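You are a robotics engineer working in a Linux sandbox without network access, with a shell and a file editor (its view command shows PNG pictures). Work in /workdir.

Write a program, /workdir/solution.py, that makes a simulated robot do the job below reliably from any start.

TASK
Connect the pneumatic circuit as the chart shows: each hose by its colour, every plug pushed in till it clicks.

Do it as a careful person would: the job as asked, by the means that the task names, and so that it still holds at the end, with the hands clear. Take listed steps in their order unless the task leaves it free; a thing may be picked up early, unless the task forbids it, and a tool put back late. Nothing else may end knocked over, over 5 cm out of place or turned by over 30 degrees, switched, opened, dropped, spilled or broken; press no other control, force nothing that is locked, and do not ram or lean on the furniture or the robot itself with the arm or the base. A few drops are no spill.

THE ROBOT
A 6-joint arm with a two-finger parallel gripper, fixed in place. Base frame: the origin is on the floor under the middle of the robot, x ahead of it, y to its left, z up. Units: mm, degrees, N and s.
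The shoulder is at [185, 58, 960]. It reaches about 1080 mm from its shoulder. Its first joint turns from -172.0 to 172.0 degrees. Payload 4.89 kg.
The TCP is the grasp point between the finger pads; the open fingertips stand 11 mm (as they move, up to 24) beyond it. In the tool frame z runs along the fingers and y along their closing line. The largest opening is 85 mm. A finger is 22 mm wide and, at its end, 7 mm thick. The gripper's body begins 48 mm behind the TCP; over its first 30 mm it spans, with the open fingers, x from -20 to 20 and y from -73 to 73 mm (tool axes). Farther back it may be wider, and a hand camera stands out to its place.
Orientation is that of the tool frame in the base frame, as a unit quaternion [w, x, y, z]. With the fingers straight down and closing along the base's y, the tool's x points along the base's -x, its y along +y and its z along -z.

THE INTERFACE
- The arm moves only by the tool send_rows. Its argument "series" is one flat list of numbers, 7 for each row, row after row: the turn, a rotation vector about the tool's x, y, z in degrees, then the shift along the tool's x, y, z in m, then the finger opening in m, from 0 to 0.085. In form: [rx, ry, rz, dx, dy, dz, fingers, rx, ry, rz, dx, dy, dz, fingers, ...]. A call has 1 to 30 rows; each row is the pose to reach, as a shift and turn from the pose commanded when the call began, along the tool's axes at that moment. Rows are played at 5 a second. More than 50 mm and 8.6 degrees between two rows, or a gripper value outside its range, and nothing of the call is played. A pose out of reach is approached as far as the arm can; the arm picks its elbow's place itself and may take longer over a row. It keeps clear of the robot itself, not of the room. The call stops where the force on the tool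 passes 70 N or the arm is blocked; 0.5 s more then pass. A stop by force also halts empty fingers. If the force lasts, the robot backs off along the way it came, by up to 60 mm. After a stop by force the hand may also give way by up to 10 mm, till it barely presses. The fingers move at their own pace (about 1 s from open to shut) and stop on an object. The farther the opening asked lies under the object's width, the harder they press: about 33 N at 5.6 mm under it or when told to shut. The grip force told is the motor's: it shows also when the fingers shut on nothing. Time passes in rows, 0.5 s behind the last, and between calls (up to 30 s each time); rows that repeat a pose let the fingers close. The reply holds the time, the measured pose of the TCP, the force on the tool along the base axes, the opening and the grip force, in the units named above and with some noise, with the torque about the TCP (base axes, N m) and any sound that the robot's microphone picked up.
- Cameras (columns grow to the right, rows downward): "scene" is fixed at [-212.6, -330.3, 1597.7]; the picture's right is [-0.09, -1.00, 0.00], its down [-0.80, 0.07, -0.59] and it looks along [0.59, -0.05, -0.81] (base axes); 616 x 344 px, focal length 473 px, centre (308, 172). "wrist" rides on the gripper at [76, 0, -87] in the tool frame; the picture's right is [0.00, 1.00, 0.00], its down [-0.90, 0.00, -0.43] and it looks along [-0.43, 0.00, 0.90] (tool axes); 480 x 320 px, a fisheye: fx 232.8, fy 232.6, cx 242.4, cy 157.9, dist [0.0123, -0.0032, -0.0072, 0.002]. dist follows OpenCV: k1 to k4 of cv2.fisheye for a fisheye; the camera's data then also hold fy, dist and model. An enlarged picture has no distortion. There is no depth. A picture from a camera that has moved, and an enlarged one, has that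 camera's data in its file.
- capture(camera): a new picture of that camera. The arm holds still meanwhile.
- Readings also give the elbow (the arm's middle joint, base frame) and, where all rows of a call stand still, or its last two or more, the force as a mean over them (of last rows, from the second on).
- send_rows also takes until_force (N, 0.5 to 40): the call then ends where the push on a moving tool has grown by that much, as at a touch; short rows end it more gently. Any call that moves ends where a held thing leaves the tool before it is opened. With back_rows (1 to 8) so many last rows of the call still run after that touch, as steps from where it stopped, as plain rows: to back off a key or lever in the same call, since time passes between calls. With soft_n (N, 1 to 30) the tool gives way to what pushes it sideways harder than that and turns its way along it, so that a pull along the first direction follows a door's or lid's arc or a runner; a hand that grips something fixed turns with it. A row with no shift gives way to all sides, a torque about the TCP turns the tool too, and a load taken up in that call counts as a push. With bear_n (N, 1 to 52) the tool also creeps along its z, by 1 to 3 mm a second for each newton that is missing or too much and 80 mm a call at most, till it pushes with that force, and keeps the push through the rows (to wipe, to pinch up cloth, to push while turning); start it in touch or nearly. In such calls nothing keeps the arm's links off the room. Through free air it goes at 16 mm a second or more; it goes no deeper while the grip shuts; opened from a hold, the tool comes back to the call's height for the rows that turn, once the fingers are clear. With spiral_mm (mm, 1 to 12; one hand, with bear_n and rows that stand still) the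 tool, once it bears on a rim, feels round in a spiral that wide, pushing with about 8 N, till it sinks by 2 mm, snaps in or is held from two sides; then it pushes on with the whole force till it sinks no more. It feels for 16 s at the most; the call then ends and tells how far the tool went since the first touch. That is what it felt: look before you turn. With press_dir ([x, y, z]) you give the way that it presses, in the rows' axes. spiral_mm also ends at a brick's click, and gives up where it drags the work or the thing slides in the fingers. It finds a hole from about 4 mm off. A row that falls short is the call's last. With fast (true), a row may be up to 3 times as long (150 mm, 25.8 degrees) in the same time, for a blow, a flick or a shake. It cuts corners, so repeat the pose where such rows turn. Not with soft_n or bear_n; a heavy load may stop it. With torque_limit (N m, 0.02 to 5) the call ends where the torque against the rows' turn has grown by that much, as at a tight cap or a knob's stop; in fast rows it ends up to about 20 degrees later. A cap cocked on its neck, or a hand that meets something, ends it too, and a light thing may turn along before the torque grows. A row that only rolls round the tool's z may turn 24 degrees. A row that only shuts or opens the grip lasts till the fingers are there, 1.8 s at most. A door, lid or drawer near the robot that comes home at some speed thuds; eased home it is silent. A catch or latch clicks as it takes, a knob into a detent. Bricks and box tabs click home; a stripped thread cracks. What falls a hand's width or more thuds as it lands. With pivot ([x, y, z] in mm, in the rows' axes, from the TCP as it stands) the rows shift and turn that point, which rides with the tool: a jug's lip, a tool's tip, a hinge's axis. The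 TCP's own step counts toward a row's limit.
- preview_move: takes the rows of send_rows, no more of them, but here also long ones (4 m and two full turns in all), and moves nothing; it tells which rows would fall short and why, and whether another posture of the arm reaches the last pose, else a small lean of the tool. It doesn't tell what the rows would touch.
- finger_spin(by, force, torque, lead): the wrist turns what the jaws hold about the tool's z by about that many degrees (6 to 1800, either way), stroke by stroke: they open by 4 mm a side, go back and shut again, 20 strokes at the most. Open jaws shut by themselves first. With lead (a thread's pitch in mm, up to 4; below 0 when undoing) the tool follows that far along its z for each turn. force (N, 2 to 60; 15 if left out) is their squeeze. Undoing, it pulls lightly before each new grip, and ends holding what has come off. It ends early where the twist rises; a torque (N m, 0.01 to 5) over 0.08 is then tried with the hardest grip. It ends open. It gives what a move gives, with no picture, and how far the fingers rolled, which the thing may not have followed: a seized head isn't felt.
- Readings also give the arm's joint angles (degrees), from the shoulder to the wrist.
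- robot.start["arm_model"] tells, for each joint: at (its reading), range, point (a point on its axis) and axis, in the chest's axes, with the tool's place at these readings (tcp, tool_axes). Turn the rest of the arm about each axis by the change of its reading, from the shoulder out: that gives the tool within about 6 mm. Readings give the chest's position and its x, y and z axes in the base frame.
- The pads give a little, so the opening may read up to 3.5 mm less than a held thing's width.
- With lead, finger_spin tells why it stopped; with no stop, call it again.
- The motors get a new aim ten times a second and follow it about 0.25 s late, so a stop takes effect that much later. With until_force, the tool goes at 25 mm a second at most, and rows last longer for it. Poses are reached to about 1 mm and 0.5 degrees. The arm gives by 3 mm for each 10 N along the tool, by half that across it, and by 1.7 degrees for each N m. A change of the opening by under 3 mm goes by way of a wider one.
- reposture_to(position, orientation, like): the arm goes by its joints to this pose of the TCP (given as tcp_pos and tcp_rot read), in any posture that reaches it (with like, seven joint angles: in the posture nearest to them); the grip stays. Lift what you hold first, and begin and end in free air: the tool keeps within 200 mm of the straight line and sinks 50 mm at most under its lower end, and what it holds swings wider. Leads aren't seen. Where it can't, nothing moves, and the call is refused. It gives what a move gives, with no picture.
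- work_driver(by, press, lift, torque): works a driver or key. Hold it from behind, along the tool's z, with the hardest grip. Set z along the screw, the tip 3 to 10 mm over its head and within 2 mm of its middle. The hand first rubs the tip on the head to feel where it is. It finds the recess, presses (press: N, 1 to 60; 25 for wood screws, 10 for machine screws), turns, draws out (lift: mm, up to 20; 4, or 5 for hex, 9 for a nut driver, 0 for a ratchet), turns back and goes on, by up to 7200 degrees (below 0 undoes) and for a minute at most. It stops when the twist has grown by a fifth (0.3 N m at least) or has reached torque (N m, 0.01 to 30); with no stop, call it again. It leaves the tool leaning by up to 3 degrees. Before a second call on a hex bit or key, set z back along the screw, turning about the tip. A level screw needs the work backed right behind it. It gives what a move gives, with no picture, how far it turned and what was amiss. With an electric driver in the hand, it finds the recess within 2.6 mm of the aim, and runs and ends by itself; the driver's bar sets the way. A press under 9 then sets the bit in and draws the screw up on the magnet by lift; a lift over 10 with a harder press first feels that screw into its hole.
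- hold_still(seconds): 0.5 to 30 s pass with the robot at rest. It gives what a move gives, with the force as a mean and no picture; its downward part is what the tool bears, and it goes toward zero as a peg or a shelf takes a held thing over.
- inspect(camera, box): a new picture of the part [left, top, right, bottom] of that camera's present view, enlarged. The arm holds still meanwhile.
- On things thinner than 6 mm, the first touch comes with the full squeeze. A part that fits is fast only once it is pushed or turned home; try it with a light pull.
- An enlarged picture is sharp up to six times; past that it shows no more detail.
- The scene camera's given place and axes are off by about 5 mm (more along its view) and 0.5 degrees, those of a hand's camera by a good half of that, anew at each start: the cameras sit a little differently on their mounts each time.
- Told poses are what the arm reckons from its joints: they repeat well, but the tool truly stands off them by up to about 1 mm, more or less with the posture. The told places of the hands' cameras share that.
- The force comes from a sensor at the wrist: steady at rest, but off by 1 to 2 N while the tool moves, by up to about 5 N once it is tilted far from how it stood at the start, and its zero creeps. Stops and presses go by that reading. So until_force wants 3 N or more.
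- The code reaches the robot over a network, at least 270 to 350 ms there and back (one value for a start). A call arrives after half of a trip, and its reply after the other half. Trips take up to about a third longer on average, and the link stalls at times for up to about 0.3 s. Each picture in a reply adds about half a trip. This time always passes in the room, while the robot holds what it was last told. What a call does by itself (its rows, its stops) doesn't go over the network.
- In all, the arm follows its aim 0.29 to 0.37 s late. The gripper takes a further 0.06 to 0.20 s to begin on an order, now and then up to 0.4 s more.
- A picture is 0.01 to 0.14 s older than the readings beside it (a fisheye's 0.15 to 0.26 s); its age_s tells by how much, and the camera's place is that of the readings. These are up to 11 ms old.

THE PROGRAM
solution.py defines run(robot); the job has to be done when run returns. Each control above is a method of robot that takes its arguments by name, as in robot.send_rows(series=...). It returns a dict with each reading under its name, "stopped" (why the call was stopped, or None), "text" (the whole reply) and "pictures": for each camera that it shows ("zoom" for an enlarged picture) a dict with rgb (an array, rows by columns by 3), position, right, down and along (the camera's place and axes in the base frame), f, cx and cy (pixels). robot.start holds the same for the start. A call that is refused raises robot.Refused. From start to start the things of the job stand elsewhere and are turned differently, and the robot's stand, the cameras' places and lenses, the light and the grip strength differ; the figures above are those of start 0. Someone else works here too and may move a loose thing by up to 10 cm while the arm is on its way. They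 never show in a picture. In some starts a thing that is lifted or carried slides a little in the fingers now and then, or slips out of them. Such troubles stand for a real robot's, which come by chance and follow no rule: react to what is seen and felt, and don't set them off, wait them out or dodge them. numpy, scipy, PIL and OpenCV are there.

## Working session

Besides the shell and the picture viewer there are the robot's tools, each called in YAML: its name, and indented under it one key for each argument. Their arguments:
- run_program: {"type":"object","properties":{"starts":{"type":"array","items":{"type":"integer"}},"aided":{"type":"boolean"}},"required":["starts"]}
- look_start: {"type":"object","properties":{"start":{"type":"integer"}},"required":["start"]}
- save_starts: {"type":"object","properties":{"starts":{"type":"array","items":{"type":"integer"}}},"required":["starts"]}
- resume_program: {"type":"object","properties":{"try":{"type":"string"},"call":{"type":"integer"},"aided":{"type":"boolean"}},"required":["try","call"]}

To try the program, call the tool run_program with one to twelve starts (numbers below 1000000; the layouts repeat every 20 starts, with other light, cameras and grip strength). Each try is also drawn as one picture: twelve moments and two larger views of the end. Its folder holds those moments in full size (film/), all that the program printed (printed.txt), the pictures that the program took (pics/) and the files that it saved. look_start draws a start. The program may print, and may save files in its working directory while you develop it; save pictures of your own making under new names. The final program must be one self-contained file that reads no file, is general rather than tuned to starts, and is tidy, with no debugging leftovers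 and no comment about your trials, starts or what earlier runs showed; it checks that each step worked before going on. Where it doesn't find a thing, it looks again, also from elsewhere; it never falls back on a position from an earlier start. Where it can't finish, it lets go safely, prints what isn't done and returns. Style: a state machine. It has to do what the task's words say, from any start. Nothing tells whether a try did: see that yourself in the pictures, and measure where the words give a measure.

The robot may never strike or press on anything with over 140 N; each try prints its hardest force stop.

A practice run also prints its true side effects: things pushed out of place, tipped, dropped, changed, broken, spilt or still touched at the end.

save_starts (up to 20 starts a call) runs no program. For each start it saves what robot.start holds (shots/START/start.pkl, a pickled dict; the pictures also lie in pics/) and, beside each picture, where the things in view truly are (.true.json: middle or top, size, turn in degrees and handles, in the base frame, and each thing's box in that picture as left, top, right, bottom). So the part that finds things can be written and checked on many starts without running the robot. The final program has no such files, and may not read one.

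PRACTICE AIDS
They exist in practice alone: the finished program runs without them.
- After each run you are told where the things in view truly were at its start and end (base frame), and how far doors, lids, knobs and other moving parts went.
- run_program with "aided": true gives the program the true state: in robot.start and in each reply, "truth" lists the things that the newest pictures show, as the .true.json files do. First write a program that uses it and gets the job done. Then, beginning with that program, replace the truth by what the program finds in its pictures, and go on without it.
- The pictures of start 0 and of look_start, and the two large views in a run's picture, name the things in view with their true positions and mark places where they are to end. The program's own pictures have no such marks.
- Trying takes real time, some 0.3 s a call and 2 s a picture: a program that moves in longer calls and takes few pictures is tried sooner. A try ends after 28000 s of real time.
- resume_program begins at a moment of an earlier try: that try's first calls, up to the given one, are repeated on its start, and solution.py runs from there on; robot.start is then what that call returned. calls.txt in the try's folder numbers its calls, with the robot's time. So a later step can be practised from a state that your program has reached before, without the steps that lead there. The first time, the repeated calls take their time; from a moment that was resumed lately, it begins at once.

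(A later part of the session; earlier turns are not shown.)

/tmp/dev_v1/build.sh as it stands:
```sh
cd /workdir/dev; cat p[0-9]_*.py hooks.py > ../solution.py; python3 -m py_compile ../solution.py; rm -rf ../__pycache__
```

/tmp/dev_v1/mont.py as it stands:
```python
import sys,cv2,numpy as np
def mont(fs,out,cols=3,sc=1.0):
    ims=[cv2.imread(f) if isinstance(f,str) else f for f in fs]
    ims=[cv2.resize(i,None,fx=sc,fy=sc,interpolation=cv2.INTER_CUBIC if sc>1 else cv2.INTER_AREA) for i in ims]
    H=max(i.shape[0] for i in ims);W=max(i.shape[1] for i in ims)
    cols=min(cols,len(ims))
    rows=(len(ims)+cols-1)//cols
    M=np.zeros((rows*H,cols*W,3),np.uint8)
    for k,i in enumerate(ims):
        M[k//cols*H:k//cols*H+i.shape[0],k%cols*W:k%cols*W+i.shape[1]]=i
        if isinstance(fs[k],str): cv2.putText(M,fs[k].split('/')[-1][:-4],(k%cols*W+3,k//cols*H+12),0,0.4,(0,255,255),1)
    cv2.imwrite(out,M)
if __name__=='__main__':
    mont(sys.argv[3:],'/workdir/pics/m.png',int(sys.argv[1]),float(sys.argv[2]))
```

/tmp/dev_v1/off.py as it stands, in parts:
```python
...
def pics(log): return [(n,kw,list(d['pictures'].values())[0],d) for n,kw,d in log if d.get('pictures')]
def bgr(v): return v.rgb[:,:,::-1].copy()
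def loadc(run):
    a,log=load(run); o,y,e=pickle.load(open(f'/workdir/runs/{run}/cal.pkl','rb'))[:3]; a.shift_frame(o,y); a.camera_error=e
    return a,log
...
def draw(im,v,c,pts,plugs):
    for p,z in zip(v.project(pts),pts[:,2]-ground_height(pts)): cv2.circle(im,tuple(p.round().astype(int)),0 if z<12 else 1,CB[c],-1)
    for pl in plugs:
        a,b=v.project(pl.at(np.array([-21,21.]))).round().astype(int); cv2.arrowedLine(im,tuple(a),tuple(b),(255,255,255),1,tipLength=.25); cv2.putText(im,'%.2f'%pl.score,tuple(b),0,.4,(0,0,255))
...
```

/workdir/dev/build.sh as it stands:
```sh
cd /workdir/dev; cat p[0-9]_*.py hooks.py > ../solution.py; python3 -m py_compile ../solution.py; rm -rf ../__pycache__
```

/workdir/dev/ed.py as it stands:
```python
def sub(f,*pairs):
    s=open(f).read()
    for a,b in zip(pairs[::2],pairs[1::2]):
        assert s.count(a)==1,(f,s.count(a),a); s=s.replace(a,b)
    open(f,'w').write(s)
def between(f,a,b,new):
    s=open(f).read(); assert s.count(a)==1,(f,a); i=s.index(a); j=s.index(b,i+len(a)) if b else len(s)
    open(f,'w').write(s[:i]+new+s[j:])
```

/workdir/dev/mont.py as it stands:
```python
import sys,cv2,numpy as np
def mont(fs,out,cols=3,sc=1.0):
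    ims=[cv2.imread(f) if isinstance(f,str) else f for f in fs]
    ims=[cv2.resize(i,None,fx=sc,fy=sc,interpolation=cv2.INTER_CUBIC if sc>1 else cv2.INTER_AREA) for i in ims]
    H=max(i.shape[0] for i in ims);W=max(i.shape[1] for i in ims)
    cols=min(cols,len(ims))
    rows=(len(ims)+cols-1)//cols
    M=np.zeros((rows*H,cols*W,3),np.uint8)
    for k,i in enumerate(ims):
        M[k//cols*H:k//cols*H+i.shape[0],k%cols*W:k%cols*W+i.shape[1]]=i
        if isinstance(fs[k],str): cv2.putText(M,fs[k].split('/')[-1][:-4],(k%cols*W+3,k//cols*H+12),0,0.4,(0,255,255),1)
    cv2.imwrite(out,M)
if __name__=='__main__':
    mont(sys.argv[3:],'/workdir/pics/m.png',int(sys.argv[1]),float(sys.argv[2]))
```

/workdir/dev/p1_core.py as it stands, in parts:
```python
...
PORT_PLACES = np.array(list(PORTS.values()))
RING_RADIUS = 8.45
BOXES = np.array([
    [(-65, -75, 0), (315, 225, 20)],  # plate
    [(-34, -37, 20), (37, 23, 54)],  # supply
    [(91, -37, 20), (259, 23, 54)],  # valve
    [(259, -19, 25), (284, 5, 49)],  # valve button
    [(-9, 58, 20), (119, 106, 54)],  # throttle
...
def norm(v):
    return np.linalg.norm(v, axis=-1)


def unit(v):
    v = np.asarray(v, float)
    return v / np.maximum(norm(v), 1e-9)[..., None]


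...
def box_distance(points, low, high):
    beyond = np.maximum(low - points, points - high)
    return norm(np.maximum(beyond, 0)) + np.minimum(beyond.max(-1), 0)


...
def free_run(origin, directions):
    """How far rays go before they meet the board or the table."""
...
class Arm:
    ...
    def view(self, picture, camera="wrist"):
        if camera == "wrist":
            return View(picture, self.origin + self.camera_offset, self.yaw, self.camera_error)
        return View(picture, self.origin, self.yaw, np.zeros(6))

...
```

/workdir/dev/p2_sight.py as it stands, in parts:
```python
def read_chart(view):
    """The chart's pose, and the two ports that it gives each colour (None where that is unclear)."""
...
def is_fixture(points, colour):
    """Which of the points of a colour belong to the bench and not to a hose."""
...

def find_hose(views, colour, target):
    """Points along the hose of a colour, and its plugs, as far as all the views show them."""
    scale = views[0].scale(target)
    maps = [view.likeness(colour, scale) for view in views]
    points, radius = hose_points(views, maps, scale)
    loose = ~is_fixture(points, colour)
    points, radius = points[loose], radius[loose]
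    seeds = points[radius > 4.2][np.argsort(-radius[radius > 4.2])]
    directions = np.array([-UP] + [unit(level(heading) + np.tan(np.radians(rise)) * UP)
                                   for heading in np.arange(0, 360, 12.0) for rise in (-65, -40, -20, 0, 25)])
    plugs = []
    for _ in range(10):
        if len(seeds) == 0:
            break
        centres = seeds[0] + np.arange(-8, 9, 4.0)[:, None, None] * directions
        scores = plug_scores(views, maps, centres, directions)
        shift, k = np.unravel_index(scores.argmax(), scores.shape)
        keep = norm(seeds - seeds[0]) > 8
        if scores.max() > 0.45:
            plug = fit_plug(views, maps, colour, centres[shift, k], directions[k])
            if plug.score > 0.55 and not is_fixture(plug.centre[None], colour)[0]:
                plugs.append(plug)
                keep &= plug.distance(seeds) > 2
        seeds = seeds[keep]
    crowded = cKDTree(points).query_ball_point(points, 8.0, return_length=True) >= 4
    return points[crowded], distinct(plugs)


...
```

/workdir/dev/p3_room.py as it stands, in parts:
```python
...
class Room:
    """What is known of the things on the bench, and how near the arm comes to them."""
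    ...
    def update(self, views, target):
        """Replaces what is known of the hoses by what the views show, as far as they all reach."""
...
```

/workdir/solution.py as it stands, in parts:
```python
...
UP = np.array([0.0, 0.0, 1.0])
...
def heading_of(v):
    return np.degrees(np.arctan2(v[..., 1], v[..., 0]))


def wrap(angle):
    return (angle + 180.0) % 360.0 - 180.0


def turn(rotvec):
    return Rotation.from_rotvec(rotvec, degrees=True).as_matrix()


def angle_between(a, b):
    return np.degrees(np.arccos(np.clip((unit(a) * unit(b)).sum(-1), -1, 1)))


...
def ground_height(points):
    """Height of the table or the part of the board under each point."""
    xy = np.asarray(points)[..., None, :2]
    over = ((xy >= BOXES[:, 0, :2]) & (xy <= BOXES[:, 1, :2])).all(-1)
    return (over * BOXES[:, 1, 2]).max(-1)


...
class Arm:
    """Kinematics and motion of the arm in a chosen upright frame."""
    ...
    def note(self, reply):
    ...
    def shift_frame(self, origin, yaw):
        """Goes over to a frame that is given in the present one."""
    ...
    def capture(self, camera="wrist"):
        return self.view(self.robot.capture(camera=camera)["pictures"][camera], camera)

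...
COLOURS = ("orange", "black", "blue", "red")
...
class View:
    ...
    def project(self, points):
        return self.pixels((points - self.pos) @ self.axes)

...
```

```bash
        """Sees that the plugs are still in, how the hoses stand, and where the chart is now."""
        room = self.room
        views = self.look(BOARD_MIDDLE, 470, 230)
        for port in [port for port in room.seated if looks_empty(views, port)]:
            log("!! empty again", port)
            self.setbacks[room.seated.pop(port)] += 1
        if len(room.seated) < len(PORTS):
            self.go(viewpoint(CHART_PLACE, CHART_EYES[-1], FRONT))
            pose, circuit = read_chart(self.arm.zoom(CHART_PLACE, 270))
            log("chart", pose, circuit == self.circuit)
            room.chart = pose if circuit == self.circuit else room.chart
        return self.choose

    def pinch_hose(self):
        """Takes a hose whose plug is hidden or hemmed in by the hose itself."""
        arm, room = self.arm, self.room
        self.setbacks[self.colour] += 1
        self.misses = 0
        plugs, points, anchor = self.loose_plugs(), room.hoses[self.colour], self.anchor()
        if not plugs and len(points) == 0:
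            raise Setback(f"the {self.colour} hose is nowhere in view")
        origin = points.mean(0) if anchor is None and not plugs else anchor
        end = plugs[0].at(PLUG_TAIL) if plugs else points[norm(points - origin).argmax()]
        grasp = pinch_for(room, self.colour, end)
        if grasp:
            self.look(grasp.pos - TOE[2] * UP, 330, 100)
            grasp = pinch_for(room, self.colour, end)
        if grasp is None:
            raise Setback(f"the {self.colour} hose offers no hold")
        self.come_over(grasp)
        self.lower(grasp.pos - 1.5 * UP)
        arm.slide(arm.aim[0], rest=1, jaws=0.0)
        log("!! pinch", end, grasp.pos, grasp.cost, arm.opening)
        if not 1 < arm.opening < 6:
            raise Setback(f"the fingers did not close on the {self.colour} hose")
        self.grasp = grasp
        room.forget(self.colour)
        return self.put_down

    def put_down(self):
        """Lays what the fingers hold out on a clear part of the table."""
        arm, room, grasp, anchor = self.arm, self.room, self.grasp, self.anchor()
        self.grasp = None
        arm.slide(at_least(arm.aim[0], 170), pace=5.0, until_force=8.0)
        self.place, legs = putting_down(room, grasp, anchor)
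        log("!! put down", self.place, [leg[-1][0] for leg in legs])
        for leg in legs:
            if arm.play(*arm.route(leg, pace=20.0), until_force=9.0):
                log("!! taut", arm.pos, arm.force)
        self.lower(arm.aim[0] - 25 * UP)
        self.let_go()
        self.look(self.place, 420, 205)
        return self.choose

    def recover(self):
        """Frees the hand after a setback and looks again."""
        arm = self.arm
        if self.circuit is None:
            return self.find_board if self.setbacks[None] < 3 else None
        if self.grasp and arm.opening > 2:
            return self.put_down
        self.place = np.r_[arm.pos[:2], 20.0]
        self.let_go()
        self.look(self.place, 440, 215)
        return self.choose

    def finish(self):
        self.go((HUB + 110 * UP, attitude(FRONT)), jaws=85.0)


def run(robot):
    job = Job(robot)
    state = job.find_board
    while state and sum(job.setbacks.values()) < 3 * TRIES_PER_HOSE:
        try:
            trace(job, state)
            state = state()
        except (Setback, robot.Refused) as setback:
            print("Setback:", setback)
            log("!! setback", setback)
            job.setbacks[job.colour] += 1
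            state = job.recover
    missing = [port for port in PORTS if port not in job.room.seated]
    print(f"Not done: no plug is in {', '.join(missing)}." if missing else "All eight plugs have clicked in.")
E
cat >> p4_plan.py <<'E'


def putting_down(room, grasp, anchor):
    """A clear place for the held end of a hose, and the legs of poses that end a little above it."""
    origins = LAYING_ANCHORS if anchor is None else [anchor]
    options = [(cost + norm(spot.centre - room.arm.pos) / 150, spot, origin) for origin in origins
               for spot, cost in laying_spots(room, grasp.plug.colour, origin, [])]
    for _, spot, origin in sorted(options, key=lambda option: option[0]):
        axes = turn((heading_of(spot.axis) - heading_of(grasp.axes @ grasp.held.axis)) * UP) @ grasp.axes
        pos = at_least(spot.centre - axes @ grasp.held.centre, 28.0) + 28 * UP
        places = [at_least(pos, 170), pos]
        if anchor is None:
            height = HOSE_LENGTH + HANGING_CLEAR
            places = [at_least(room.arm.pos, height), origin + height * UP, origin + HANGING_DROP * UP, *places]
        legs = [[(place, axes)] for place in places]
        if room.allows(*room.arm.route(sum(legs, [])), 14.0, 10.0).all():
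            return spot.centre, legs
    raise Setback("there is no clear place for the hose")
E
sed -i 's/^import itertools/import itertools\nfrom collections import Counter/' p1_core.py
python3 - <<'E'
from ed import *
sub('p5_job.py',"""        self.misses = 0  # grasps in a row that took no plug
""","""        self.misses = 0  # grasps in a row that took no plug
        self.idle = 0.0  # what the upward force reads without a load
""")
E
cat > t15.py <<'E'
exec(open('off.py').read())
CIR={'orange': ['B', 'PULL'], 'black': ['OUT', 'PUSH'], 'blue': ['A', 'IN'], 'red': ['AIR', 'P']}
np.set_printoptions(precision=0)
for s in (1,5,14):
    a,lg=loadc(f'009_start{s}'); room=Room(a); a.camera_offset*=0
    P=[p for p in pics(lg) if p[1]['camera']=='wrist'][-22:]
    room.chart=read_chart(a.view(P[0][2]))[0]; P=P[1:]
    for g,m in enumerate([(-165,70,0),(125,75,40),(435,70,0)]):
        vs=[a.view(p[2]) for p in P[3*g:3*g+3]]; room.update(vs,np.array(m,float))
        if g==1: em=sum(looks_empty(vs,p) for p in PORTS)
    print(s,em,{c:(len(p),(p[:,2]>40).sum()) for c,p in room.hoses.items()})
    for q in room.plugs:
        t0=time.time(); p=next(plans_for(room,q,CIR[q.colour]),None)
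        print('  ',q.colour,q.centre,'%.0f %.0f %.2f'%(heading_of(q.axis),90-angle_between(q.axis,UP),q.score),'%.1fs'%(time.time()-t0),p and (p.port,p.heading,round(p.cost,1),round(p.grasp.cost,1),p.spot.centre,round(heading_of(p.spot.axis))),len(grasps_for(room,q)))
    q=room.plugs[0]; g=pinch_for(room,q.colour,q.at(-21)); a.pos=at_least(g.pos,170); a.aim=a.pos,g.axes
    print(g.pos,g.cost,putting_down(room,g,None)[0],putting_down(room,g,PORTS['B'])[0])
E
python3 t15.py
```

```text
1 8 {'orange': (263, np.int64(0)), 'black': (480, np.int64(15)), 'blue': (317, np.int64(35)), 'red': (417, np.int64(0))}
   orange [-145.   35.    7.] -88 0 1.30 0.4s ('B', np.float64(-120.0), np.float64(3.9), np.float64(0.0), array([385., 180.,   7.]), 45) 4
   blue [-280.   12.    7.] -73 0 1.29 0.3s ('A', np.float64(-120.0), np.float64(12.9), np.float64(5.5), array([385., 180.,   7.]), 45) 1
   blue [-230.   27.    7.] -73 0 1.29 0.3s ('IN', np.float64(-105.0), np.float64(7.6), np.float64(0.5), array([370., 135.,   7.]), 15) 3
   orange [-93.  36.   7.] -87 0 1.29 0.4s ('B', np.float64(-135.0), np.float64(6.7), np.float64(2.7), array([385., 180.,   7.]), 45) 4
   red [490. -47.   7.] -69 0 1.27 0.4s ('AIR', np.float64(-45.0), np.float64(1.9), np.float64(0.0), array([-200.,  120.,    7.]), 150) 4
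   red [539. -28.   7.] -73 0 1.26 0.4s ('AIR', np.float64(-45.0), np.float64(2.0), np.float64(0.0), array([-200.,  120.,    7.]), 150) 4
   black [365.  43.   7.] -125 0 1.21 0.6s ('PUSH', np.float64(-90.0), np.float64(0.2), np.float64(0.0), array([-200.,  270.,    7.]), 150) 4
   black [412.  20.   7.] -119 0 1.15 0.6s ('PUSH', np.float64(-75.0), np.float64(0.2), np.float64(0.0), array([-200.,  270.,    7.]), 150) 4
[-147.  104.   25.] 0.13780747839781696 [-200.  195.    7.] [385. 180.   7.]
5 8 {'orange': (353, np.int64(0)), 'black': (502, np.int64(91)), 'blue': (327, np.int64(29)), 'red': (292, np.int64(0))}
   orange [-138.  -70.    7.] -99 0 1.30 0.4s ('B', np.float64(-135.0), np.float64(1.7), np.float64(0.0), array([475., -30.,   7.]), 0) 4
   orange [-87. -78.   7.] -100 0 1.29 0.0s None 0
   blue [-178.   68.    7.] -78 0 1.28 0.3s ('IN', np.float64(-105.0), np.float64(5.9), np.float64(0.6), array([-155.,  195.,    7.]), 165) 3
   red [436.  49.   7.] -83 0 1.26 0.4s ('AIR', np.float64(-30.0), np.float64(1.8), np.float64(0.0), array([-215.,  -15.,    7.]), -180) 4
   blue [-127.   78.    7.] -78 0 1.25 0.3s ('IN', np.float64(-90.0), np.float64(8.6), np.float64(3.7), array([-155.,  195.,    7.]), 165) 3
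   red [488.  54.   7.] -83 0 1.25 0.4s ('AIR', np.float64(-30.0), np.float64(1.8), np.float64(0.0), array([-215.,  -15.,    7.]), -180) 4
   black [394.  -0.   7.] -60 0 1.17 0.6s ('OUT', np.float64(-45.0), np.float64(0.9), np.float64(0.6), array([-200.,  -15.,    7.]), -150) 4
   black [349. -26.   7.] -61 0 1.09 0.5s ('OUT', np.float64(-45.0), np.float64(4.1), np.float64(3.7), array([-200.,  -15.,    7.]), -150) 4
[-133.   -3.   25.] 0.06506311637511289 [-260.  150.    7.] [475. -30.   7.]
14 8 {'orange': (347, np.int64(0)), 'black': (553, np.int64(82)), 'blue': (238, np.int64(60)), 'red': (437, np.int64(6))}
   orange [-171.  -33.    7.] -95 0 1.30 0.5s ('PULL', np.float64(-120.0), np.float64(0.1), np.float64(0.0), array([445., 210.,   7.]), 0) 4
   orange [-120.  -39.    7.] -96 0 1.30 0.5s ('PULL', np.float64(-120.0), np.float64(0.3), np.float64(0.2), array([445., 210.,   7.]), 0) 4
   red [490. -47.   7.] -76 0 1.29 0.4s ('AIR', np.float64(-60.0), np.float64(1.5), np.float64(0.0), array([-200.,  180.,    7.]), 150) 4
   red [441. -61.   7.] -80 0 1.28 0.4s ('AIR', np.float64(-60.0), np.float64(1.5), np.float64(0.1), array([-200.,  180.,    7.]), 150) 4
   blue [-126.   72.   10.] -100 -0 1.27 0.3s ('IN', np.float64(-105.0), np.float64(7.4), np.float64(1.8), array([-155.,  210.,    7.]), 150) 4
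   black [396. -41.   7.] -75 0 0.99 0.6s ('OUT', np.float64(-60.0), np.float64(1.3), np.float64(1.2), array([-200.,  195.,    7.]), 150) 4
   black [328. -18.   7.] 21 0 0.55 0.0s None 0
[-165.   32.   25.] 0.0031736520082986885 [-200.  195.    7.] [430. 195.   7.]
```

```bash
cd /workdir/dev; wc -l p*.py; cat > t22.py <<'E'
exec(open('off.py').read())
ims=[]
for s in (1,5,14):
    a,lg=loadc(f'009_start{s}'); a.camera_offset*=0
    P=[p for p in pics(lg) if p[1]['camera']=='wrist'][-22:]
    chart=read_chart(a.view(P[0][2]))[0]; P=P[1:]
    for g,m in enumerate([(-165,70,0),(125,75,40),(435,70,0)]):
        room=Room(a); room.chart=chart
        vs=[a.view(p[2]) for p in P[3*g:3*g+3]]; room.update(vs,np.array(m,float)); im=bgr(vs[0])
        for c in ('black','blue'): draw(im,vs[0],c,room.hoses[c],[q for q in room.plugs if q.colour==c])
        ims.append(im); print(s,g,{c:(len(p),int((p[:,2]>40).sum())) for c,p in room.hoses.items()})
mont(ims[3:],'../pics/m.png',3,1)
E
python3 t22.py
```

```text
  517 p1_core.py
  256 p2_sight.py
  128 p3_room.py
  225 p4_plan.py
  362 p5_job.py
 1488 total
1 0 {'orange': (267, 0), 'black': (57, 0), 'blue': (303, 21), 'red': (0, 0)}
1 1 {'orange': (0, 0), 'black': (128, 7), 'blue': (35, 35), 'red': (0, 0)}
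1 2 {'orange': (0, 0), 'black': (356, 8), 'blue': (0, 0), 'red': (417, 0)}
5 0 {'orange': (353, 0), 'black': (105, 6), 'blue': (298, 0), 'red': (0, 0)}
5 1 {'orange': (0, 0), 'black': (149, 5), 'blue': (29, 29), 'red': (0, 0)}
5 2 {'orange': (0, 0), 'black': (321, 81), 'blue': (0, 0), 'red': (292, 0)}
14 0 {'orange': (347, 0), 'black': (128, 12), 'blue': (223, 24), 'red': (0, 0)}
14 1 {'orange': (0, 0), 'black': (165, 13), 'blue': (93, 60), 'red': (0, 0)}
14 2 {'orange': (0, 0), 'black': (375, 65), 'blue': (0, 0), 'red': (437, 6)}
```

View /workdir/pics/m.png

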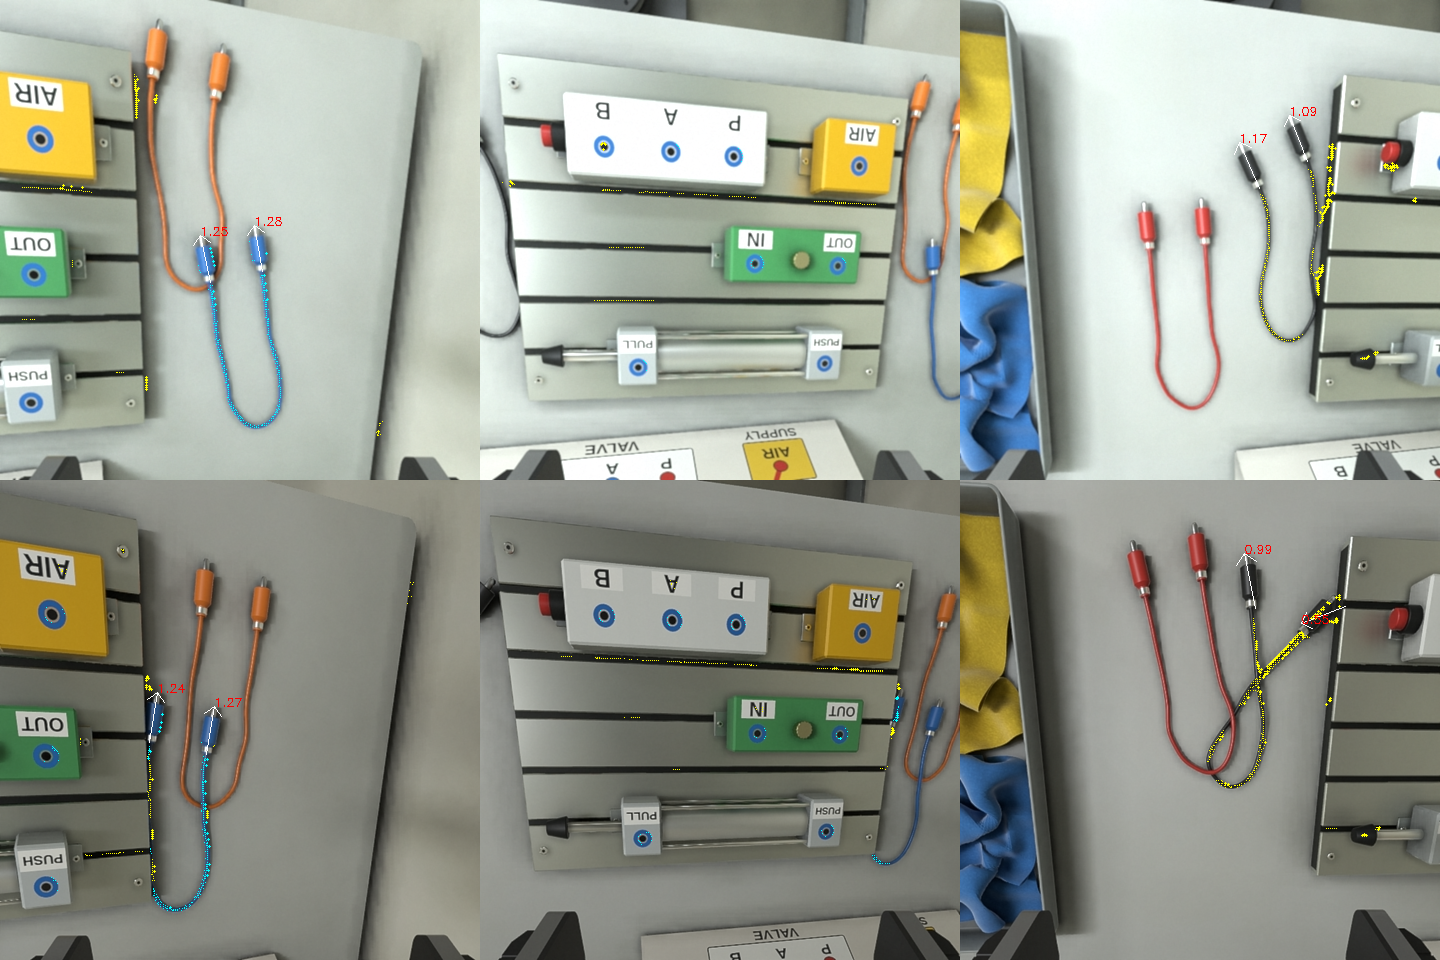

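```bash
cd /workdir/dev; python3 - <<'E'
from ed import *
sub('p2_sight.py','''def find_hose(''','''def is_lookalike(view, points, colour):
    """Which of the points the view shows in front of a ring, a slot or a dark edge of their own colour."""
    rays = unit(points - view.pos)
    behind = view.pos + rays * free_run(view.pos, rays)[:, None]
    if colour == "blue":
        return (norm(behind[:, None] - PORT_PLACES) < RING_RADIUS + 1).any(1)
    if colour == "black":
        slot, edge = np.abs(behind[:, 1] % SLOT_PITCH - SLOT_PITCH / 2) < 5, behind[:, 2] < 19
        return (box_distance(behind, *BOXES[0]) < 3) & (slot | edge) | (behind[:, 2] > 24) & (behind[:, 0] > 259)
    return np.zeros(len(points), bool)


def find_hose(''',
"    loose = ~is_fixture(points, colour)\n","    loose = ~is_fixture(points, colour) & (~is_lookalike(views[0], points, colour) | (radius > 5.5))\n")
sub('p1_core.py',"RING_RADIUS = 8.45\n","RING_RADIUS = 8.45\nSLOT_PITCH = 50.0\n")
E
python3 t22.py; sh build.sh
```

```text
1 0 {'orange': (267, 0), 'black': (12, 0), 'blue': (282, 0), 'red': (0, 0)}
1 1 {'orange': (0, 0), 'black': (7, 7), 'blue': (0, 0), 'red': (0, 0)}
1 2 {'orange': (0, 0), 'black': (348, 0), 'blue': (0, 0), 'red': (417, 0)}
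5 0 {'orange': (353, 0), 'black': (53, 5), 'blue': (298, 0), 'red': (0, 0)}
5 1 {'orange': (0, 0), 'black': (6, 5), 'blue': (0, 0), 'red': (0, 0)}
5 2 {'orange': (0, 0), 'black': (200, 0), 'blue': (0, 0), 'red': (292, 0)}
14 0 {'orange': (347, 0), 'black': (104, 12), 'blue': (199, 0), 'red': (0, 0)}
14 1 {'orange': (0, 0), 'black': (25, 13), 'blue': (33, 0), 'red': (0, 0)}
14 2 {'orange': (0, 0), 'black': (343, 40), 'blue': (0, 0), 'red': (437, 6)}
```

run_program:
  starts: [20,21,22,23,24,25,27,34]
  aided: true

```text
start 20: the program crashed; ended at 0 s after 0 calls; force stops 0; side effects: none; picture: runs/013_start20/film.png
truly, at the start (base frame, mm): red hose middle [262.0, -723.0, 743.0]; red hose plug middle [202.0, -634.0, 747.0], turned -132.0 degrees; red hose plug middle [167.0, -673.0, 747.0], turned -132.0 degrees; blue hose middle [695.0, -125.0, 743.0]; blue hose plug middle [641.0, -32.0, 747.0], turned -136.0 degrees; blue hose plug middle [603.0, -68.0, 747.0], turned -136.0 degrees; black hose middle [259.0, -554.0, 743.0]; black hose plug middle [175.0, -482.0, 747.0], turned -106.0 degrees; black hose plug middle [160.0, -532.0, 747.0], turned -106.0 degrees; orange hose middle [661.0, -318.0, 743.0]; orange hose plug middle [625.0, -221.0, 747.0], turned -154.0 degrees; orange hose plug middle [578.0, -244.0, 747.0], turned -154.0 degrees; yellow cloth middle [-6.0, -762.0, 757.0], its own corners [[118.0, -745.0, 745.0], [-1.0, -626.0, 745.0], [-127.0, -763.0, 745.0], [10.0, -881.0, 745.0]], 45% lying open; grey wash tub middle [59.0, -822.0, 762.0], turned -135.0 degrees
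truly, at the end (base frame, mm): red hose middle [262.0, -723.0, 743.0]; red hose plug middle [202.0, -634.0, 747.0], turned -132.0 degrees; red hose plug middle [167.0, -673.0, 747.0], turned -132.0 degrees; blue hose middle [695.0, -125.0, 743.0]; blue hose plug middle [641.0, -32.0, 747.0], turned -136.0 degrees; blue hose plug middle [603.0, -68.0, 747.0], turned -136.0 degrees; black hose middle [259.0, -554.0, 743.0]; black hose plug middle [175.0, -482.0, 747.0], turned -106.0 degrees; black hose plug middle [160.0, -532.0, 747.0], turned -106.0 degrees; orange hose middle [661.0, -318.0, 743.0]; orange hose plug middle [625.0, -221.0, 747.0], turned -154.0 degrees; orange hose plug middle [578.0, -244.0, 747.0], turned -154.0 degrees; yellow cloth middle [-6.0, -762.0, 757.0], its own corners [[118.0, -745.0, 745.0], [-1.0, -626.0, 745.0], [-127.0, -763.0, 745.0], [10.0, -881.0, 745.0]], 45% lying open; grey wash tub middle [59.0, -822.0, 762.0], turned -135.0 degrees
Traceback (most recent call last):
  File "solution.py", line 1534, in run
    try: _run(r)
         ~~~~^^^
  File "solution.py", line 1493, in run
    trace(job, state)
    ~~~~~^^^^^^^^^^^^
  File "solution.py", line 1517, in trace
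    _ST.append(dict(i=len(_REC.log),state=n,hoses=dict(job.room.hoses),plugs=[pl(q) for q in job.room.plugs],seated=dict(job.room.seated),chart=job.room.chart,aim=a.aim,target=pl(job.target),
                                                                                                                                                                                   ^^^^^^^^^^
AttributeError: 'Job' object has no attribute 'target'

start 21: the program crashed; ended at 0 s after 0 calls; force stops 0; side effects: none; picture: runs/013_start21/film.png
truly, at the start (base frame, mm): red hose middle [246.0, -648.0, 743.0]; red hose plug middle [162.0, -580.0, 747.0], turned -115.0 degrees; red hose plug middle [141.0, -628.0, 747.0], turned -119.0 degrees; blue hose middle [828.0, -147.0, 743.0]; blue hose plug middle [748.0, -76.0, 747.0], turned -118.0 degrees; blue hose plug middle [724.0, -122.0, 747.0], turned -118.0 degrees; black hose middle [312.0, -665.0, 744.0]; black hose plug middle [314.0, -555.0, 747.0], turned -170.0 degrees; black hose plug middle [265.0, -571.0, 747.0], turned -164.0 degrees; orange hose middle [727.0, -279.0, 743.0]; orange hose plug middle [669.0, -188.0, 747.0], turned -134.0 degrees; orange hose plug middle [633.0, -226.0, 747.0], turned -134.0 degrees
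truly, at the end (base frame, mm): red hose middle [246.0, -648.0, 743.0]; red hose plug middle [162.0, -580.0, 747.0], turned -115.0 degrees; red hose plug middle [141.0, -628.0, 747.0], turned -119.0 degrees; blue hose middle [828.0, -147.0, 743.0]; blue hose plug middle [748.0, -76.0, 747.0], turned -118.0 degrees; blue hose plug middle [724.0, -122.0, 747.0], turned -118.0 degrees; black hose middle [312.0, -665.0, 744.0]; black hose plug middle [314.0, -555.0, 747.0], turned -170.0 degrees; black hose plug middle [265.0, -571.0, 747.0], turned -164.0 degrees; orange hose middle [727.0, -279.0, 743.0]; orange hose plug middle [669.0, -188.0, 747.0], turned -134.0 degrees; orange hose plug middle [633.0, -226.0, 747.0], turned -134.0 degrees
Traceback (most recent call last):
  File "solution.py", line 1534, in run
    try: _run(r)
         ~~~~^^^
  File "solution.py", line 1493, in run
    trace(job, state)
    ~~~~~^^^^^^^^^^^^
  File "solution.py", line 1517, in trace
    _ST.append(dict(i=len(_REC.log),state=n,hoses=dict(job.room.hoses),plugs=[pl(q) for q in job.room.plugs],seated=dict(job.room.seated),chart=job.room.chart,aim=a.aim,target=pl(job.target),
                                                                                                                                                                                   ^^^^^^^^^^
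AttributeError: 'Job' object has no attribute 'target'

start 22: the program crashed; ended at 0 s after 0 calls; force stops 0; side effects: none; picture: runs/013_start22/film.png
truly, at the start (base frame, mm): red hose middle [274.0, -712.0, 744.0]; red hose plug middle [209.0, -626.0, 747.0], turned -129.0 degrees; red hose plug middle [176.0, -667.0, 747.0], turned -127.0 degrees; blue hose middle [785.0, -271.0, 743.0]; blue hose plug middle [727.0, -180.0, 747.0], turned -133.0 degrees; blue hose plug middle [691.0, -218.0, 747.0], turned -134.0 degrees; black hose middle [340.0, -698.0, 744.0]; black hose plug middle [309.0, -589.0, 747.0], turned -152.0 degrees; black hose plug middle [266.0, -628.0, 747.0], turned -152.0 degrees; orange hose middle [603.0, -252.0, 743.0]; orange hose plug middle [563.0, -152.0, 747.0], turned -144.0 degrees; orange hose plug middle [521.0, -182.0, 747.0], turned -144.0 degrees
truly, at the end (base frame, mm): red hose middle [274.0, -712.0, 744.0]; red hose plug middle [209.0, -626.0, 747.0], turned -129.0 degrees; red hose plug middle [176.0, -667.0, 747.0], turned -127.0 degrees; blue hose middle [785.0, -271.0, 743.0]; blue hose plug middle [727.0, -180.0, 747.0], turned -133.0 degrees; blue hose plug middle [691.0, -218.0, 747.0], turned -134.0 degrees; black hose middle [340.0, -698.0, 744.0]; black hose plug middle [309.0, -589.0, 747.0], turned -152.0 degrees; black hose plug middle [266.0, -628.0, 747.0], turned -152.0 degrees; orange hose middle [603.0, -252.0, 743.0]; orange hose plug middle [563.0, -152.0, 747.0], turned -144.0 degrees; orange hose plug middle [521.0, -182.0, 747.0], turned -144.0 degrees
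Traceback (most recent call last):
  File "solution.py", line 1534, in run
    try: _run(r)
         ~~~~^^^
  File "solution.py", line 1493, in run
    trace(job, state)
    ~~~~~^^^^^^^^^^^^
  File "solution.py", line 1517, in trace
    _ST.append(dict(i=len(_REC.log),state=n,hoses=dict(job.room.hoses),plugs=[pl(q) for q in job.room.plugs],seated=dict(job.room.seated),chart=job.room.chart,aim=a.aim,target=pl(job.target),
                                                                                                                                                                                   ^^^^^^^^^^
AttributeError: 'Job' object has no attribute 'target'

start 23: the program crashed; ended at 0 s after 0 calls; force stops 0; side effects: none; picture: runs/013_start23/film.png
truly, at the start (base frame, mm): red hose middle [343.0, -612.0, 743.0]; red hose plug middle [262.0, -541.0, 747.0], turned -117.0 degrees; red hose plug middle [238.0, -587.0, 747.0], turned -118.0 degrees; blue hose middle [850.0, -106.0, 743.0]; blue hose plug middle [798.0, -12.0, 747.0], turned -137.0 degrees; blue hose plug middle [760.0, -48.0, 747.0], turned -137.0 degrees; black hose middle [360.0, -503.0, 743.0]; black hose plug middle [335.0, -399.0, 747.0], turned -152.0 degrees; black hose plug middle [289.0, -423.0, 747.0], turned -152.0 degrees; orange hose middle [824.0, -188.0, 743.0]; orange hose plug middle [732.0, -132.0, 747.0], turned -107.0 degrees; orange hose plug middle [717.0, -182.0, 747.0], turned -107.0 degrees
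truly, at the end (base frame, mm): red hose middle [343.0, -612.0, 743.0]; red hose plug middle [262.0, -541.0, 747.0], turned -117.0 degrees; red hose plug middle [238.0, -587.0, 747.0], turned -118.0 degrees; blue hose middle [850.0, -106.0, 743.0]; blue hose plug middle [798.0, -12.0, 747.0], turned -137.0 degrees; blue hose plug middle [760.0, -48.0, 747.0], turned -137.0 degrees; black hose middle [360.0, -503.0, 743.0]; black hose plug middle [335.0, -399.0, 747.0], turned -152.0 degrees; black hose plug middle [289.0, -423.0, 747.0], turned -152.0 degrees; orange hose middle [824.0, -188.0, 743.0]; orange hose plug middle [732.0, -132.0, 747.0], turned -107.0 degrees; orange hose plug middle [717.0, -182.0, 747.0], turned -107.0 degrees
Traceback (most recent call last):
  File "solution.py", line 1534, in run
    try: _run(r)
         ~~~~^^^
  File "solution.py", line 1493, in run
    trace(job, state)
    ~~~~~^^^^^^^^^^^^
  File "solution.py", line 1517, in trace
    _ST.append(dict(i=len(_REC.log),state=n,hoses=dict(job.room.hoses),plugs=[pl(q) for q in job.room.plugs],seated=dict(job.room.seated),chart=job.room.chart,aim=a.aim,target=pl(job.target),
                                                                                                                                                                                   ^^^^^^^^^^
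AttributeError: 'Job' object has no attribute 'target'

start 24: the program crashed; ended at 0 s after 0 calls; force stops 0; side effects: none; picture: runs/013_start24/film.png
truly, at the start (base frame, mm): red hose middle [252.0, -714.0, 743.0]; red hose plug middle [170.0, -645.0, 747.0], turned -116.0 degrees; red hose plug middle [147.0, -692.0, 747.0], turned -116.0 degrees; blue hose middle [770.0, -216.0, 743.0]; blue hose plug middle [736.0, -114.0, 747.0], turned -148.0 degrees; blue hose plug middle [692.0, -142.0, 747.0], turned -148.0 degrees; black hose middle [290.0, -599.0, 743.0]; black hose plug middle [237.0, -505.0, 747.0], turned -137.0 degrees; black hose plug middle [200.0, -541.0, 747.0], turned -137.0 degrees; orange hose middle [750.0, -325.0, 743.0]; orange hose plug middle [666.0, -257.0, 747.0], turned -115.0 degrees; orange hose plug middle [644.0, -303.0, 747.0], turned -115.0 degrees
truly, at the end (base frame, mm): red hose middle [252.0, -714.0, 743.0]; red hose plug middle [170.0, -645.0, 747.0], turned -116.0 degrees; red hose plug middle [147.0, -692.0, 747.0], turned -116.0 degrees; blue hose middle [770.0, -216.0, 743.0]; blue hose plug middle [736.0, -114.0, 747.0], turned -148.0 degrees; blue hose plug middle [692.0, -142.0, 747.0], turned -148.0 degrees; black hose middle [290.0, -599.0, 743.0]; black hose plug middle [237.0, -505.0, 747.0], turned -137.0 degrees; black hose plug middle [200.0, -541.0, 747.0], turned -137.0 degrees; orange hose middle [750.0, -325.0, 743.0]; orange hose plug middle [666.0, -257.0, 747.0], turned -115.0 degrees; orange hose plug middle [644.0, -303.0, 747.0], turned -115.0 degrees
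Traceback (most recent call last):
  File "solution.py", line 1534, in run
    try: _run(r)
         ~~~~^^^
  File "solution.py", line 1493, in run
    trace(job, state)
    ~~~~~^^^^^^^^^^^^
  File "solution.py", line 1517, in trace
    _ST.append(dict(i=len(_REC.log),state=n,hoses=dict(job.room.hoses),plugs=[pl(q) for q in job.room.plugs],seated=dict(job.room.seated),chart=job.room.chart,aim=a.aim,target=pl(job.target),
                                                                                                                                                                                   ^^^^^^^^^^
AttributeError: 'Job' object has no attribute 'target'

start 25: the program crashed; ended at 0 s after 0 calls; force stops 0; side effects: none; picture: runs/013_start25/film.png
truly, at the start (base frame, mm): red hose middle [370.0, -591.0, 743.0]; red hose plug middle [305.0, -505.0, 747.0], turned -129.0 degrees; red hose plug middle [272.0, -546.0, 747.0], turned -129.0 degrees; blue hose middle [821.0, -160.0, 743.0]; blue hose plug middle [748.0, -81.0, 747.0], turned -123.0 degrees; blue hose plug middle [719.0, -125.0, 747.0], turned -123.0 degrees; black hose middle [394.0, -468.0, 743.0]; black hose plug middle [314.0, -390.0, 747.0], turned -106.0 degrees; black hose plug middle [300.0, -440.0, 747.0], turned -106.0 degrees; orange hose middle [675.0, -100.0, 743.0]; orange hose plug middle [623.0, -12.0, 747.0], turned -145.0 degrees; orange hose plug middle [580.0, -42.0, 747.0], turned -145.0 degrees
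truly, at the end (base frame, mm): red hose middle [370.0, -591.0, 743.0]; red hose plug middle [305.0, -505.0, 747.0], turned -129.0 degrees; red hose plug middle [272.0, -546.0, 747.0], turned -129.0 degrees; blue hose middle [821.0, -160.0, 743.0]; blue hose plug middle [748.0, -81.0, 747.0], turned -123.0 degrees; blue hose plug middle [719.0, -125.0, 747.0], turned -123.0 degrees; black hose middle [394.0, -468.0, 743.0]; black hose plug middle [314.0, -390.0, 747.0], turned -106.0 degrees; black hose plug middle [300.0, -440.0, 747.0], turned -106.0 degrees; orange hose middle [675.0, -100.0, 743.0]; orange hose plug middle [623.0, -12.0, 747.0], turned -145.0 degrees; orange hose plug middle [580.0, -42.0, 747.0], turned -145.0 degrees
Traceback (most recent call last):
  File "solution.py", line 1534, in run
    try: _run(r)
         ~~~~^^^
  File "solution.py", line 1493, in run
    trace(job, state)
    ~~~~~^^^^^^^^^^^^
  File "solution.py", line 1517, in trace
    _ST.append(dict(i=len(_REC.log),state=n,hoses=dict(job.room.hoses),plugs=[pl(q) for q in job.room.plugs],seated=dict(job.room.seated),chart=job.room.chart,aim=a.aim,target=pl(job.target),
                                                                                                                                                                                   ^^^^^^^^^^
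AttributeError: 'Job' object has no attribute 'target'

start 27: the program crashed; ended at 0 s after 0 calls; force stops 0; side effects: none; picture: runs/013_start27/film.png
truly, at the start (base frame, mm): red hose middle [323.0, -774.0, 743.0]; red hose plug middle [259.0, -687.0, 747.0], turned -130.0 degrees; red hose plug middle [226.0, -727.0, 747.0], turned -130.0 degrees; blue hose middle [720.0, -198.0, 743.0]; blue hose plug middle [696.0, -93.0, 747.0], turned -153.0 degrees; blue hose plug middle [650.0, -117.0, 747.0], turned -153.0 degrees; black hose middle [315.0, -677.0, 743.0]; black hose plug middle [303.0, -577.0, 747.0], turned -171.0 degrees; black hose plug middle [252.0, -585.0, 747.0], turned -171.0 degrees; orange hose middle [705.0, -354.0, 743.0]; orange hose plug middle [688.0, -256.0, 747.0], turned -169.0 degrees; orange hose plug middle [637.0, -265.0, 747.0], turned -169.0 degrees
truly, at the end (base frame, mm): red hose middle [323.0, -774.0, 743.0]; red hose plug middle [259.0, -687.0, 747.0], turned -130.0 degrees; red hose plug middle [226.0, -727.0, 747.0], turned -130.0 degrees; blue hose middle [720.0, -198.0, 743.0]; blue hose plug middle [696.0, -93.0, 747.0], turned -153.0 degrees; blue hose plug middle [650.0, -117.0, 747.0], turned -153.0 degrees; black hose middle [315.0, -677.0, 743.0]; black hose plug middle [303.0, -577.0, 747.0], turned -171.0 degrees; black hose plug middle [252.0, -585.0, 747.0], turned -171.0 degrees; orange hose middle [705.0, -354.0, 743.0]; orange hose plug middle [688.0, -256.0, 747.0], turned -169.0 degrees; orange hose plug middle [637.0, -265.0, 747.0], turned -169.0 degrees
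Traceback (most recent call last):
  File "solution.py", line 1534, in run
    try: _run(r)
         ~~~~^^^
  File "solution.py", line 1493, in run
    trace(job, state)
    ~~~~~^^^^^^^^^^^^
  File "solution.py", line 1517, in trace
    _ST.append(dict(i=len(_REC.log),state=n,hoses=dict(job.room.hoses),plugs=[pl(q) for q in job.room.plugs],seated=dict(job.room.seated),chart=job.room.chart,aim=a.aim,target=pl(job.target),
                                                                                                                                                                                   ^^^^^^^^^^
AttributeError: 'Job' object has no attribute 'target'

start 34: the program crashed; ended at 0 s after 0 calls; force stops 0; side effects: none; picture: runs/013_start34/film.png
truly, at the start (base frame, mm): red hose middle [298.0, -649.0, 745.0]; red hose plug middle [222.0, -571.0, 747.0], turned -125.0 degrees; red hose plug middle [197.0, -616.0, 747.0], turned -121.0 degrees; blue hose middle [764.0, -355.0, 744.0]; blue hose plug middle [717.0, -263.0, 747.0], turned -145.0 degrees; blue hose plug middle [674.0, -292.0, 747.0], turned -145.0 degrees; black hose middle [345.0, -623.0, 745.0]; black hose plug middle [329.0, -526.0, 748.0], turned 2.0 degrees; black hose plug middle [268.0, -553.0, 747.0], turned 53.0 degrees; orange hose middle [719.0, -254.0, 743.0]; orange hose plug middle [674.0, -157.0, 747.0], turned -141.0 degrees; orange hose plug middle [634.0, -189.0, 747.0], turned -141.0 degrees
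truly, at the end (base frame, mm): red hose middle [298.0, -649.0, 745.0]; red hose plug middle [222.0, -571.0, 747.0], turned -125.0 degrees; red hose plug middle [197.0, -616.0, 747.0], turned -121.0 degrees; blue hose middle [764.0, -355.0, 744.0]; blue hose plug middle [717.0, -263.0, 747.0], turned -145.0 degrees; blue hose plug middle [674.0, -292.0, 747.0], turned -145.0 degrees; black hose middle [345.0, -623.0, 745.0]; black hose plug middle [329.0, -526.0, 748.0], turned 2.0 degrees; black hose plug middle [268.0, -553.0, 747.0], turned 53.0 degrees; orange hose middle [719.0, -254.0, 743.0]; orange hose plug middle [674.0, -157.0, 747.0], turned -141.0 degrees; orange hose plug middle [634.0, -189.0, 747.0], turned -141.0 degrees
Traceback (most recent call last):
  File "solution.py", line 1534, in run
    try: _run(r)
         ~~~~^^^
  File "solution.py", line 1493, in run
    trace(job, state)
    ~~~~~^^^^^^^^^^^^
  File "solution.py", line 1517, in trace
    _ST.append(dict(i=len(_REC.log),state=n,hoses=dict(job.room.hoses),plugs=[pl(q) for q in job.room.plugs],seated=dict(job.room.seated),chart=job.room.chart,aim=a.aim,target=pl(job.target),
                                                                                                                                                                                   ^^^^^^^^^^
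AttributeError: 'Job' object has no attribute 'target'
```

```bash
cd /workdir/dev; cat > hooks.py <<'E'


# ---- development hooks
import pickle as _pk, time as _time, traceback as _tb, base64 as _b64
np.set_printoptions(precision=1,suppress=True,linewidth=200)
_LOG=[]; _ST=[]; _RESUME=None
def log(*a):
    _LOG.append('%d '%len(_REC.log)+' '.join('%.2f'%x if isinstance(x,(float,np.floating)) else str(x) for x in a))
def _pack(o):
    if isinstance(o,(Plug,Grasp,Plan)): return {'__c':type(o).__name__,**{k:_pack(v) for k,v in o.__dict__.items()}}
    if isinstance(o,Counter): return Counter(o)
    if isinstance(o,dict): return {k:_pack(v) for k,v in o.items() if k not in('arm','room','robot','reply')}
    if isinstance(o,(list,tuple)): return type(o)(_pack(v) for v in o)
    return o.copy() if isinstance(o,np.ndarray) else o
def _unpack(o):
    if isinstance(o,Counter): return o
    if isinstance(o,dict):
        d={k:_unpack(v) for k,v in o.items()}
        return globals()[d.pop('__c')](**d) if '__c' in d else d
    return type(o)(_unpack(v) for v in o) if isinstance(o,(list,tuple)) else o
def _restore(job,s):
    job.__dict__.update(_unpack(s['job'])); job.room.__dict__.update(_unpack(s['room'])); job.arm.__dict__.update(_unpack(s['arm']))
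def trace(job,state):
    a=job.arm; n=state.__name__
    if n=='pick_up':
        p=job.plan; g=p.grasp
        log('PLAN t=%d'%a.reply['time'],g.plug.colour,g.plug.centre,'hd %.0f rise %.0f sc %.2f slant %.0f jaws %.0f gcost %.1f'%(heading_of(g.plug.axis),90-angle_between(g.plug.axis,UP),g.plug.score,90-angle_between(g.held.axis,UP),g.jaws,g.cost),'->',p.port,'h %.0f cost %.1f'%(p.heading,p.cost),*(['spot',p.spot.centre[:2],'%.0f'%heading_of(p.spot.axis)] if p.spot else []))
    if n in('search','press_home'): log('!!',n)
    _ST.append(dict(i=len(_REC.log),state=n,job=_pack(job.__dict__),room=_pack(job.room.__dict__),arm=_pack(a.__dict__)))
class _Rec:
    def __init__(s, robot):
        s._r=robot; s.start=robot.start; s.Refused=robot.Refused; s.log=[]
    def __getattr__(s,n):
        f=getattr(s._r,n)
        def g(**kw):
            d=f(**kw); s.log.append((n,kw,d))
            if d.get('heard') and 'snap' not in str(d['heard']): log('!! heard',d['heard'])
            return d
        return g
_run=run
def run(robot):
    global _REC
    _REC=r=_Rec(robot)
    if _RESUME:
        s,r.start,reply=_pk.loads(_b64.b64decode(_RESUME))
        def find_board(job):
            _restore(job,s); job.arm.reply=reply
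            return getattr(job,s['state'])
        Job.find_board=find_board
    try: _run(r)
    except Exception:
        log('!! CRASH',_tb.format_exc()); print('CRASH')
    finally:
        open('log.txt','w').write('\n'.join(_LOG)+'\n')
        open('log.pkl','wb').write(_pk.dumps((r.start,r.log)))
        _pk.dump(_ST,open('states.pkl','wb'))
E
cat > resume.py <<'E'
import sys,pickle,base64,os,numpy as np
run,i=sys.argv[1],int(sys.argv[2])
S=pickle.load(open(f'../runs/{run}/states.pkl','rb')); st,lg=pickle.load(open(f'../runs/{run}/log.pkl','rb'))
s=[s for s in S if s['i']<=i][-1]; s=[t for t in S if t['i']==s['i']][0]
if len(sys.argv)>3: s['state']=sys.argv[3]
for p in st['pictures'].values(): p['rgb']=np.empty((*p['rgb'].shape[:2],0))
reply=[d for n,kw,d in lg[:s['i']] if 'tcp_pos' in d][-1]; reply.pop('pictures',None)
os.system('sh build.sh'); open('../solution.py','a').write('_RESUME=%r\n'%base64.b64encode(pickle.dumps((s,st,reply))))
print('resume',run,'call',s['i'],s['state'])
E
cat > off.py <<'E'
import pickle,time,glob,sys,os
for f in sorted(glob.glob('/workdir/dev/p[0-9]_*.py'))+['/workdir/dev/hooks.py']: exec(compile(open(f).read(),f,'exec'))
from mont import mont
def log(*a): pass
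class R: pass
def load(run):
    st,log=pickle.load(open(f'/workdir/runs/{run}/log.pkl','rb')); r=R(); r.start=st
    return Arm(r),log
def pics(log): return [(n,kw,list(d['pictures'].values())[0],d) for n,kw,d in log if d.get('pictures')]
def bgr(v): return v.rgb[:,:,::-1].copy()
def states(run): return pickle.load(open(f'/workdir/runs/{run}/states.pkl','rb'))
def loadc(run):
    a,log=load(run)
    if os.path.exists(f'/workdir/runs/{run}/cal.pkl'):
        o,y,e=pickle.load(open(f'/workdir/runs/{run}/cal.pkl','rb'))[:3]; a.shift_frame(o,y); a.camera_error=e; a.camera_offset*=0
    else: a.__dict__.update(states(run)[-1]['arm'])
    return a,log
def jobat(a,s):
    j=Job(a.robot); _restore(j,s); return j
def tob(a,p): return turn(-a.yaw*UP)@(np.array(p)-a.origin)
def tplugs(a,d): return [(t['name'].split()[0],tob(a,t['centre']),t['tilt'],wrap(t.get('yaw',0)+270-a.yaw)) for t in d.get('truth',[]) or [] if t['name'].endswith('plug')]
CB=dict(red=(255,0,255),blue=(255,255,0),orange=(0,255,0),black=(0,255,255))
def draw(im,v,c,pts,plugs):
    for p,z in zip(v.project(pts),pts[:,2]-ground_height(pts)): cv2.circle(im,tuple(p.round().clip(-9,999).astype(int)),0 if z<12 else 1,CB[c],-1)
    for pl in plugs:
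        a,b=v.project(pl.at(np.array([-21,21.]))).round().clip(-99,999).astype(int); cv2.arrowedLine(im,tuple(a),tuple(b),(255,255,255),1,tipLength=.25); cv2.putText(im,'%.2f'%pl.score,tuple(b),0,.4,(0,0,255))
def drawroom(v,room):
    im=bgr(v)
    for c in COLOURS: draw(im,v,c,room.hoses[c],[q for q in room.plugs if q.colour==c])
    return im
def vw(a,e): return a.view(list(e[2]['pictures'].values())[0],e[1]['camera'])
def at(a,lg,i):
    a.note([d for n,kw,d in lg[:i+1] if 'tcp_pos' in d][-1])
def label(im,t): cv2.putText(im,t,(4,22),0,.75,(0,255,255),2); return im
E
sh build.sh; python3 -m pyflakes ../solution.py 2>&1 | head; df -h /workdir | tail -1; du -sh ../runs/010_start0
```

```text
python3.13: No module named pyflakes
/dev/vda        252G  2.4G   79G   3% /
138M	../runs/010_start0
```

run_program:
  starts: [23]
  aided: true

```text
start 23: the program ran to its end; ended at 737 s after 331 calls; force stops 0; side effects: none; picture: runs/014_start23/film.png
truly, at the start (base frame, mm): red hose middle [343.0, -612.0, 743.0]; red hose plug middle [262.0, -541.0, 747.0], turned -117.0 degrees; red hose plug middle [238.0, -587.0, 747.0], turned -118.0 degrees; blue hose middle [850.0, -106.0, 743.0]; blue hose plug middle [798.0, -12.0, 747.0], turned -137.0 degrees; blue hose plug middle [760.0, -48.0, 747.0], turned -137.0 degrees; black hose middle [360.0, -503.0, 743.0]; black hose plug middle [335.0, -399.0, 747.0], turned -152.0 degrees; black hose plug middle [289.0, -423.0, 747.0], turned -152.0 degrees; orange hose middle [824.0, -188.0, 743.0]; orange hose plug middle [732.0, -132.0, 747.0], turned -107.0 degrees; orange hose plug middle [717.0, -182.0, 747.0], turned -107.0 degrees
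truly, at the end (base frame, mm): red hose middle [609.0, -269.0, 840.0]; red hose plug middle [527.0, -280.0, 806.0], turned -150.0 degrees; red hose plug middle [612.0, -195.0, 807.0], turned -88.0 degrees; blue hose middle [591.0, -296.0, 830.0]; blue hose plug middle [607.0, -328.0, 808.0], turned 39.0 degrees; blue hose plug middle [489.0, -319.0, 808.0], turned -162.0 degrees; black hose middle [747.0, -285.0, 824.0]; black hose plug middle [666.0, -268.0, 808.0], turned -163.0 degrees; black hose plug middle [726.0, -342.0, 821.0], turned -58.0 degrees; orange hose middle [528.0, -444.0, 816.0]; orange hose plug middle [597.0, -472.0, 817.0], turned -133.0 degrees; orange hose plug middle [450.0, -358.0, 808.0], turned -15.0 degrees
Setback: the blue plug has turned in the fingers
All eight plugs have clicked in.
```

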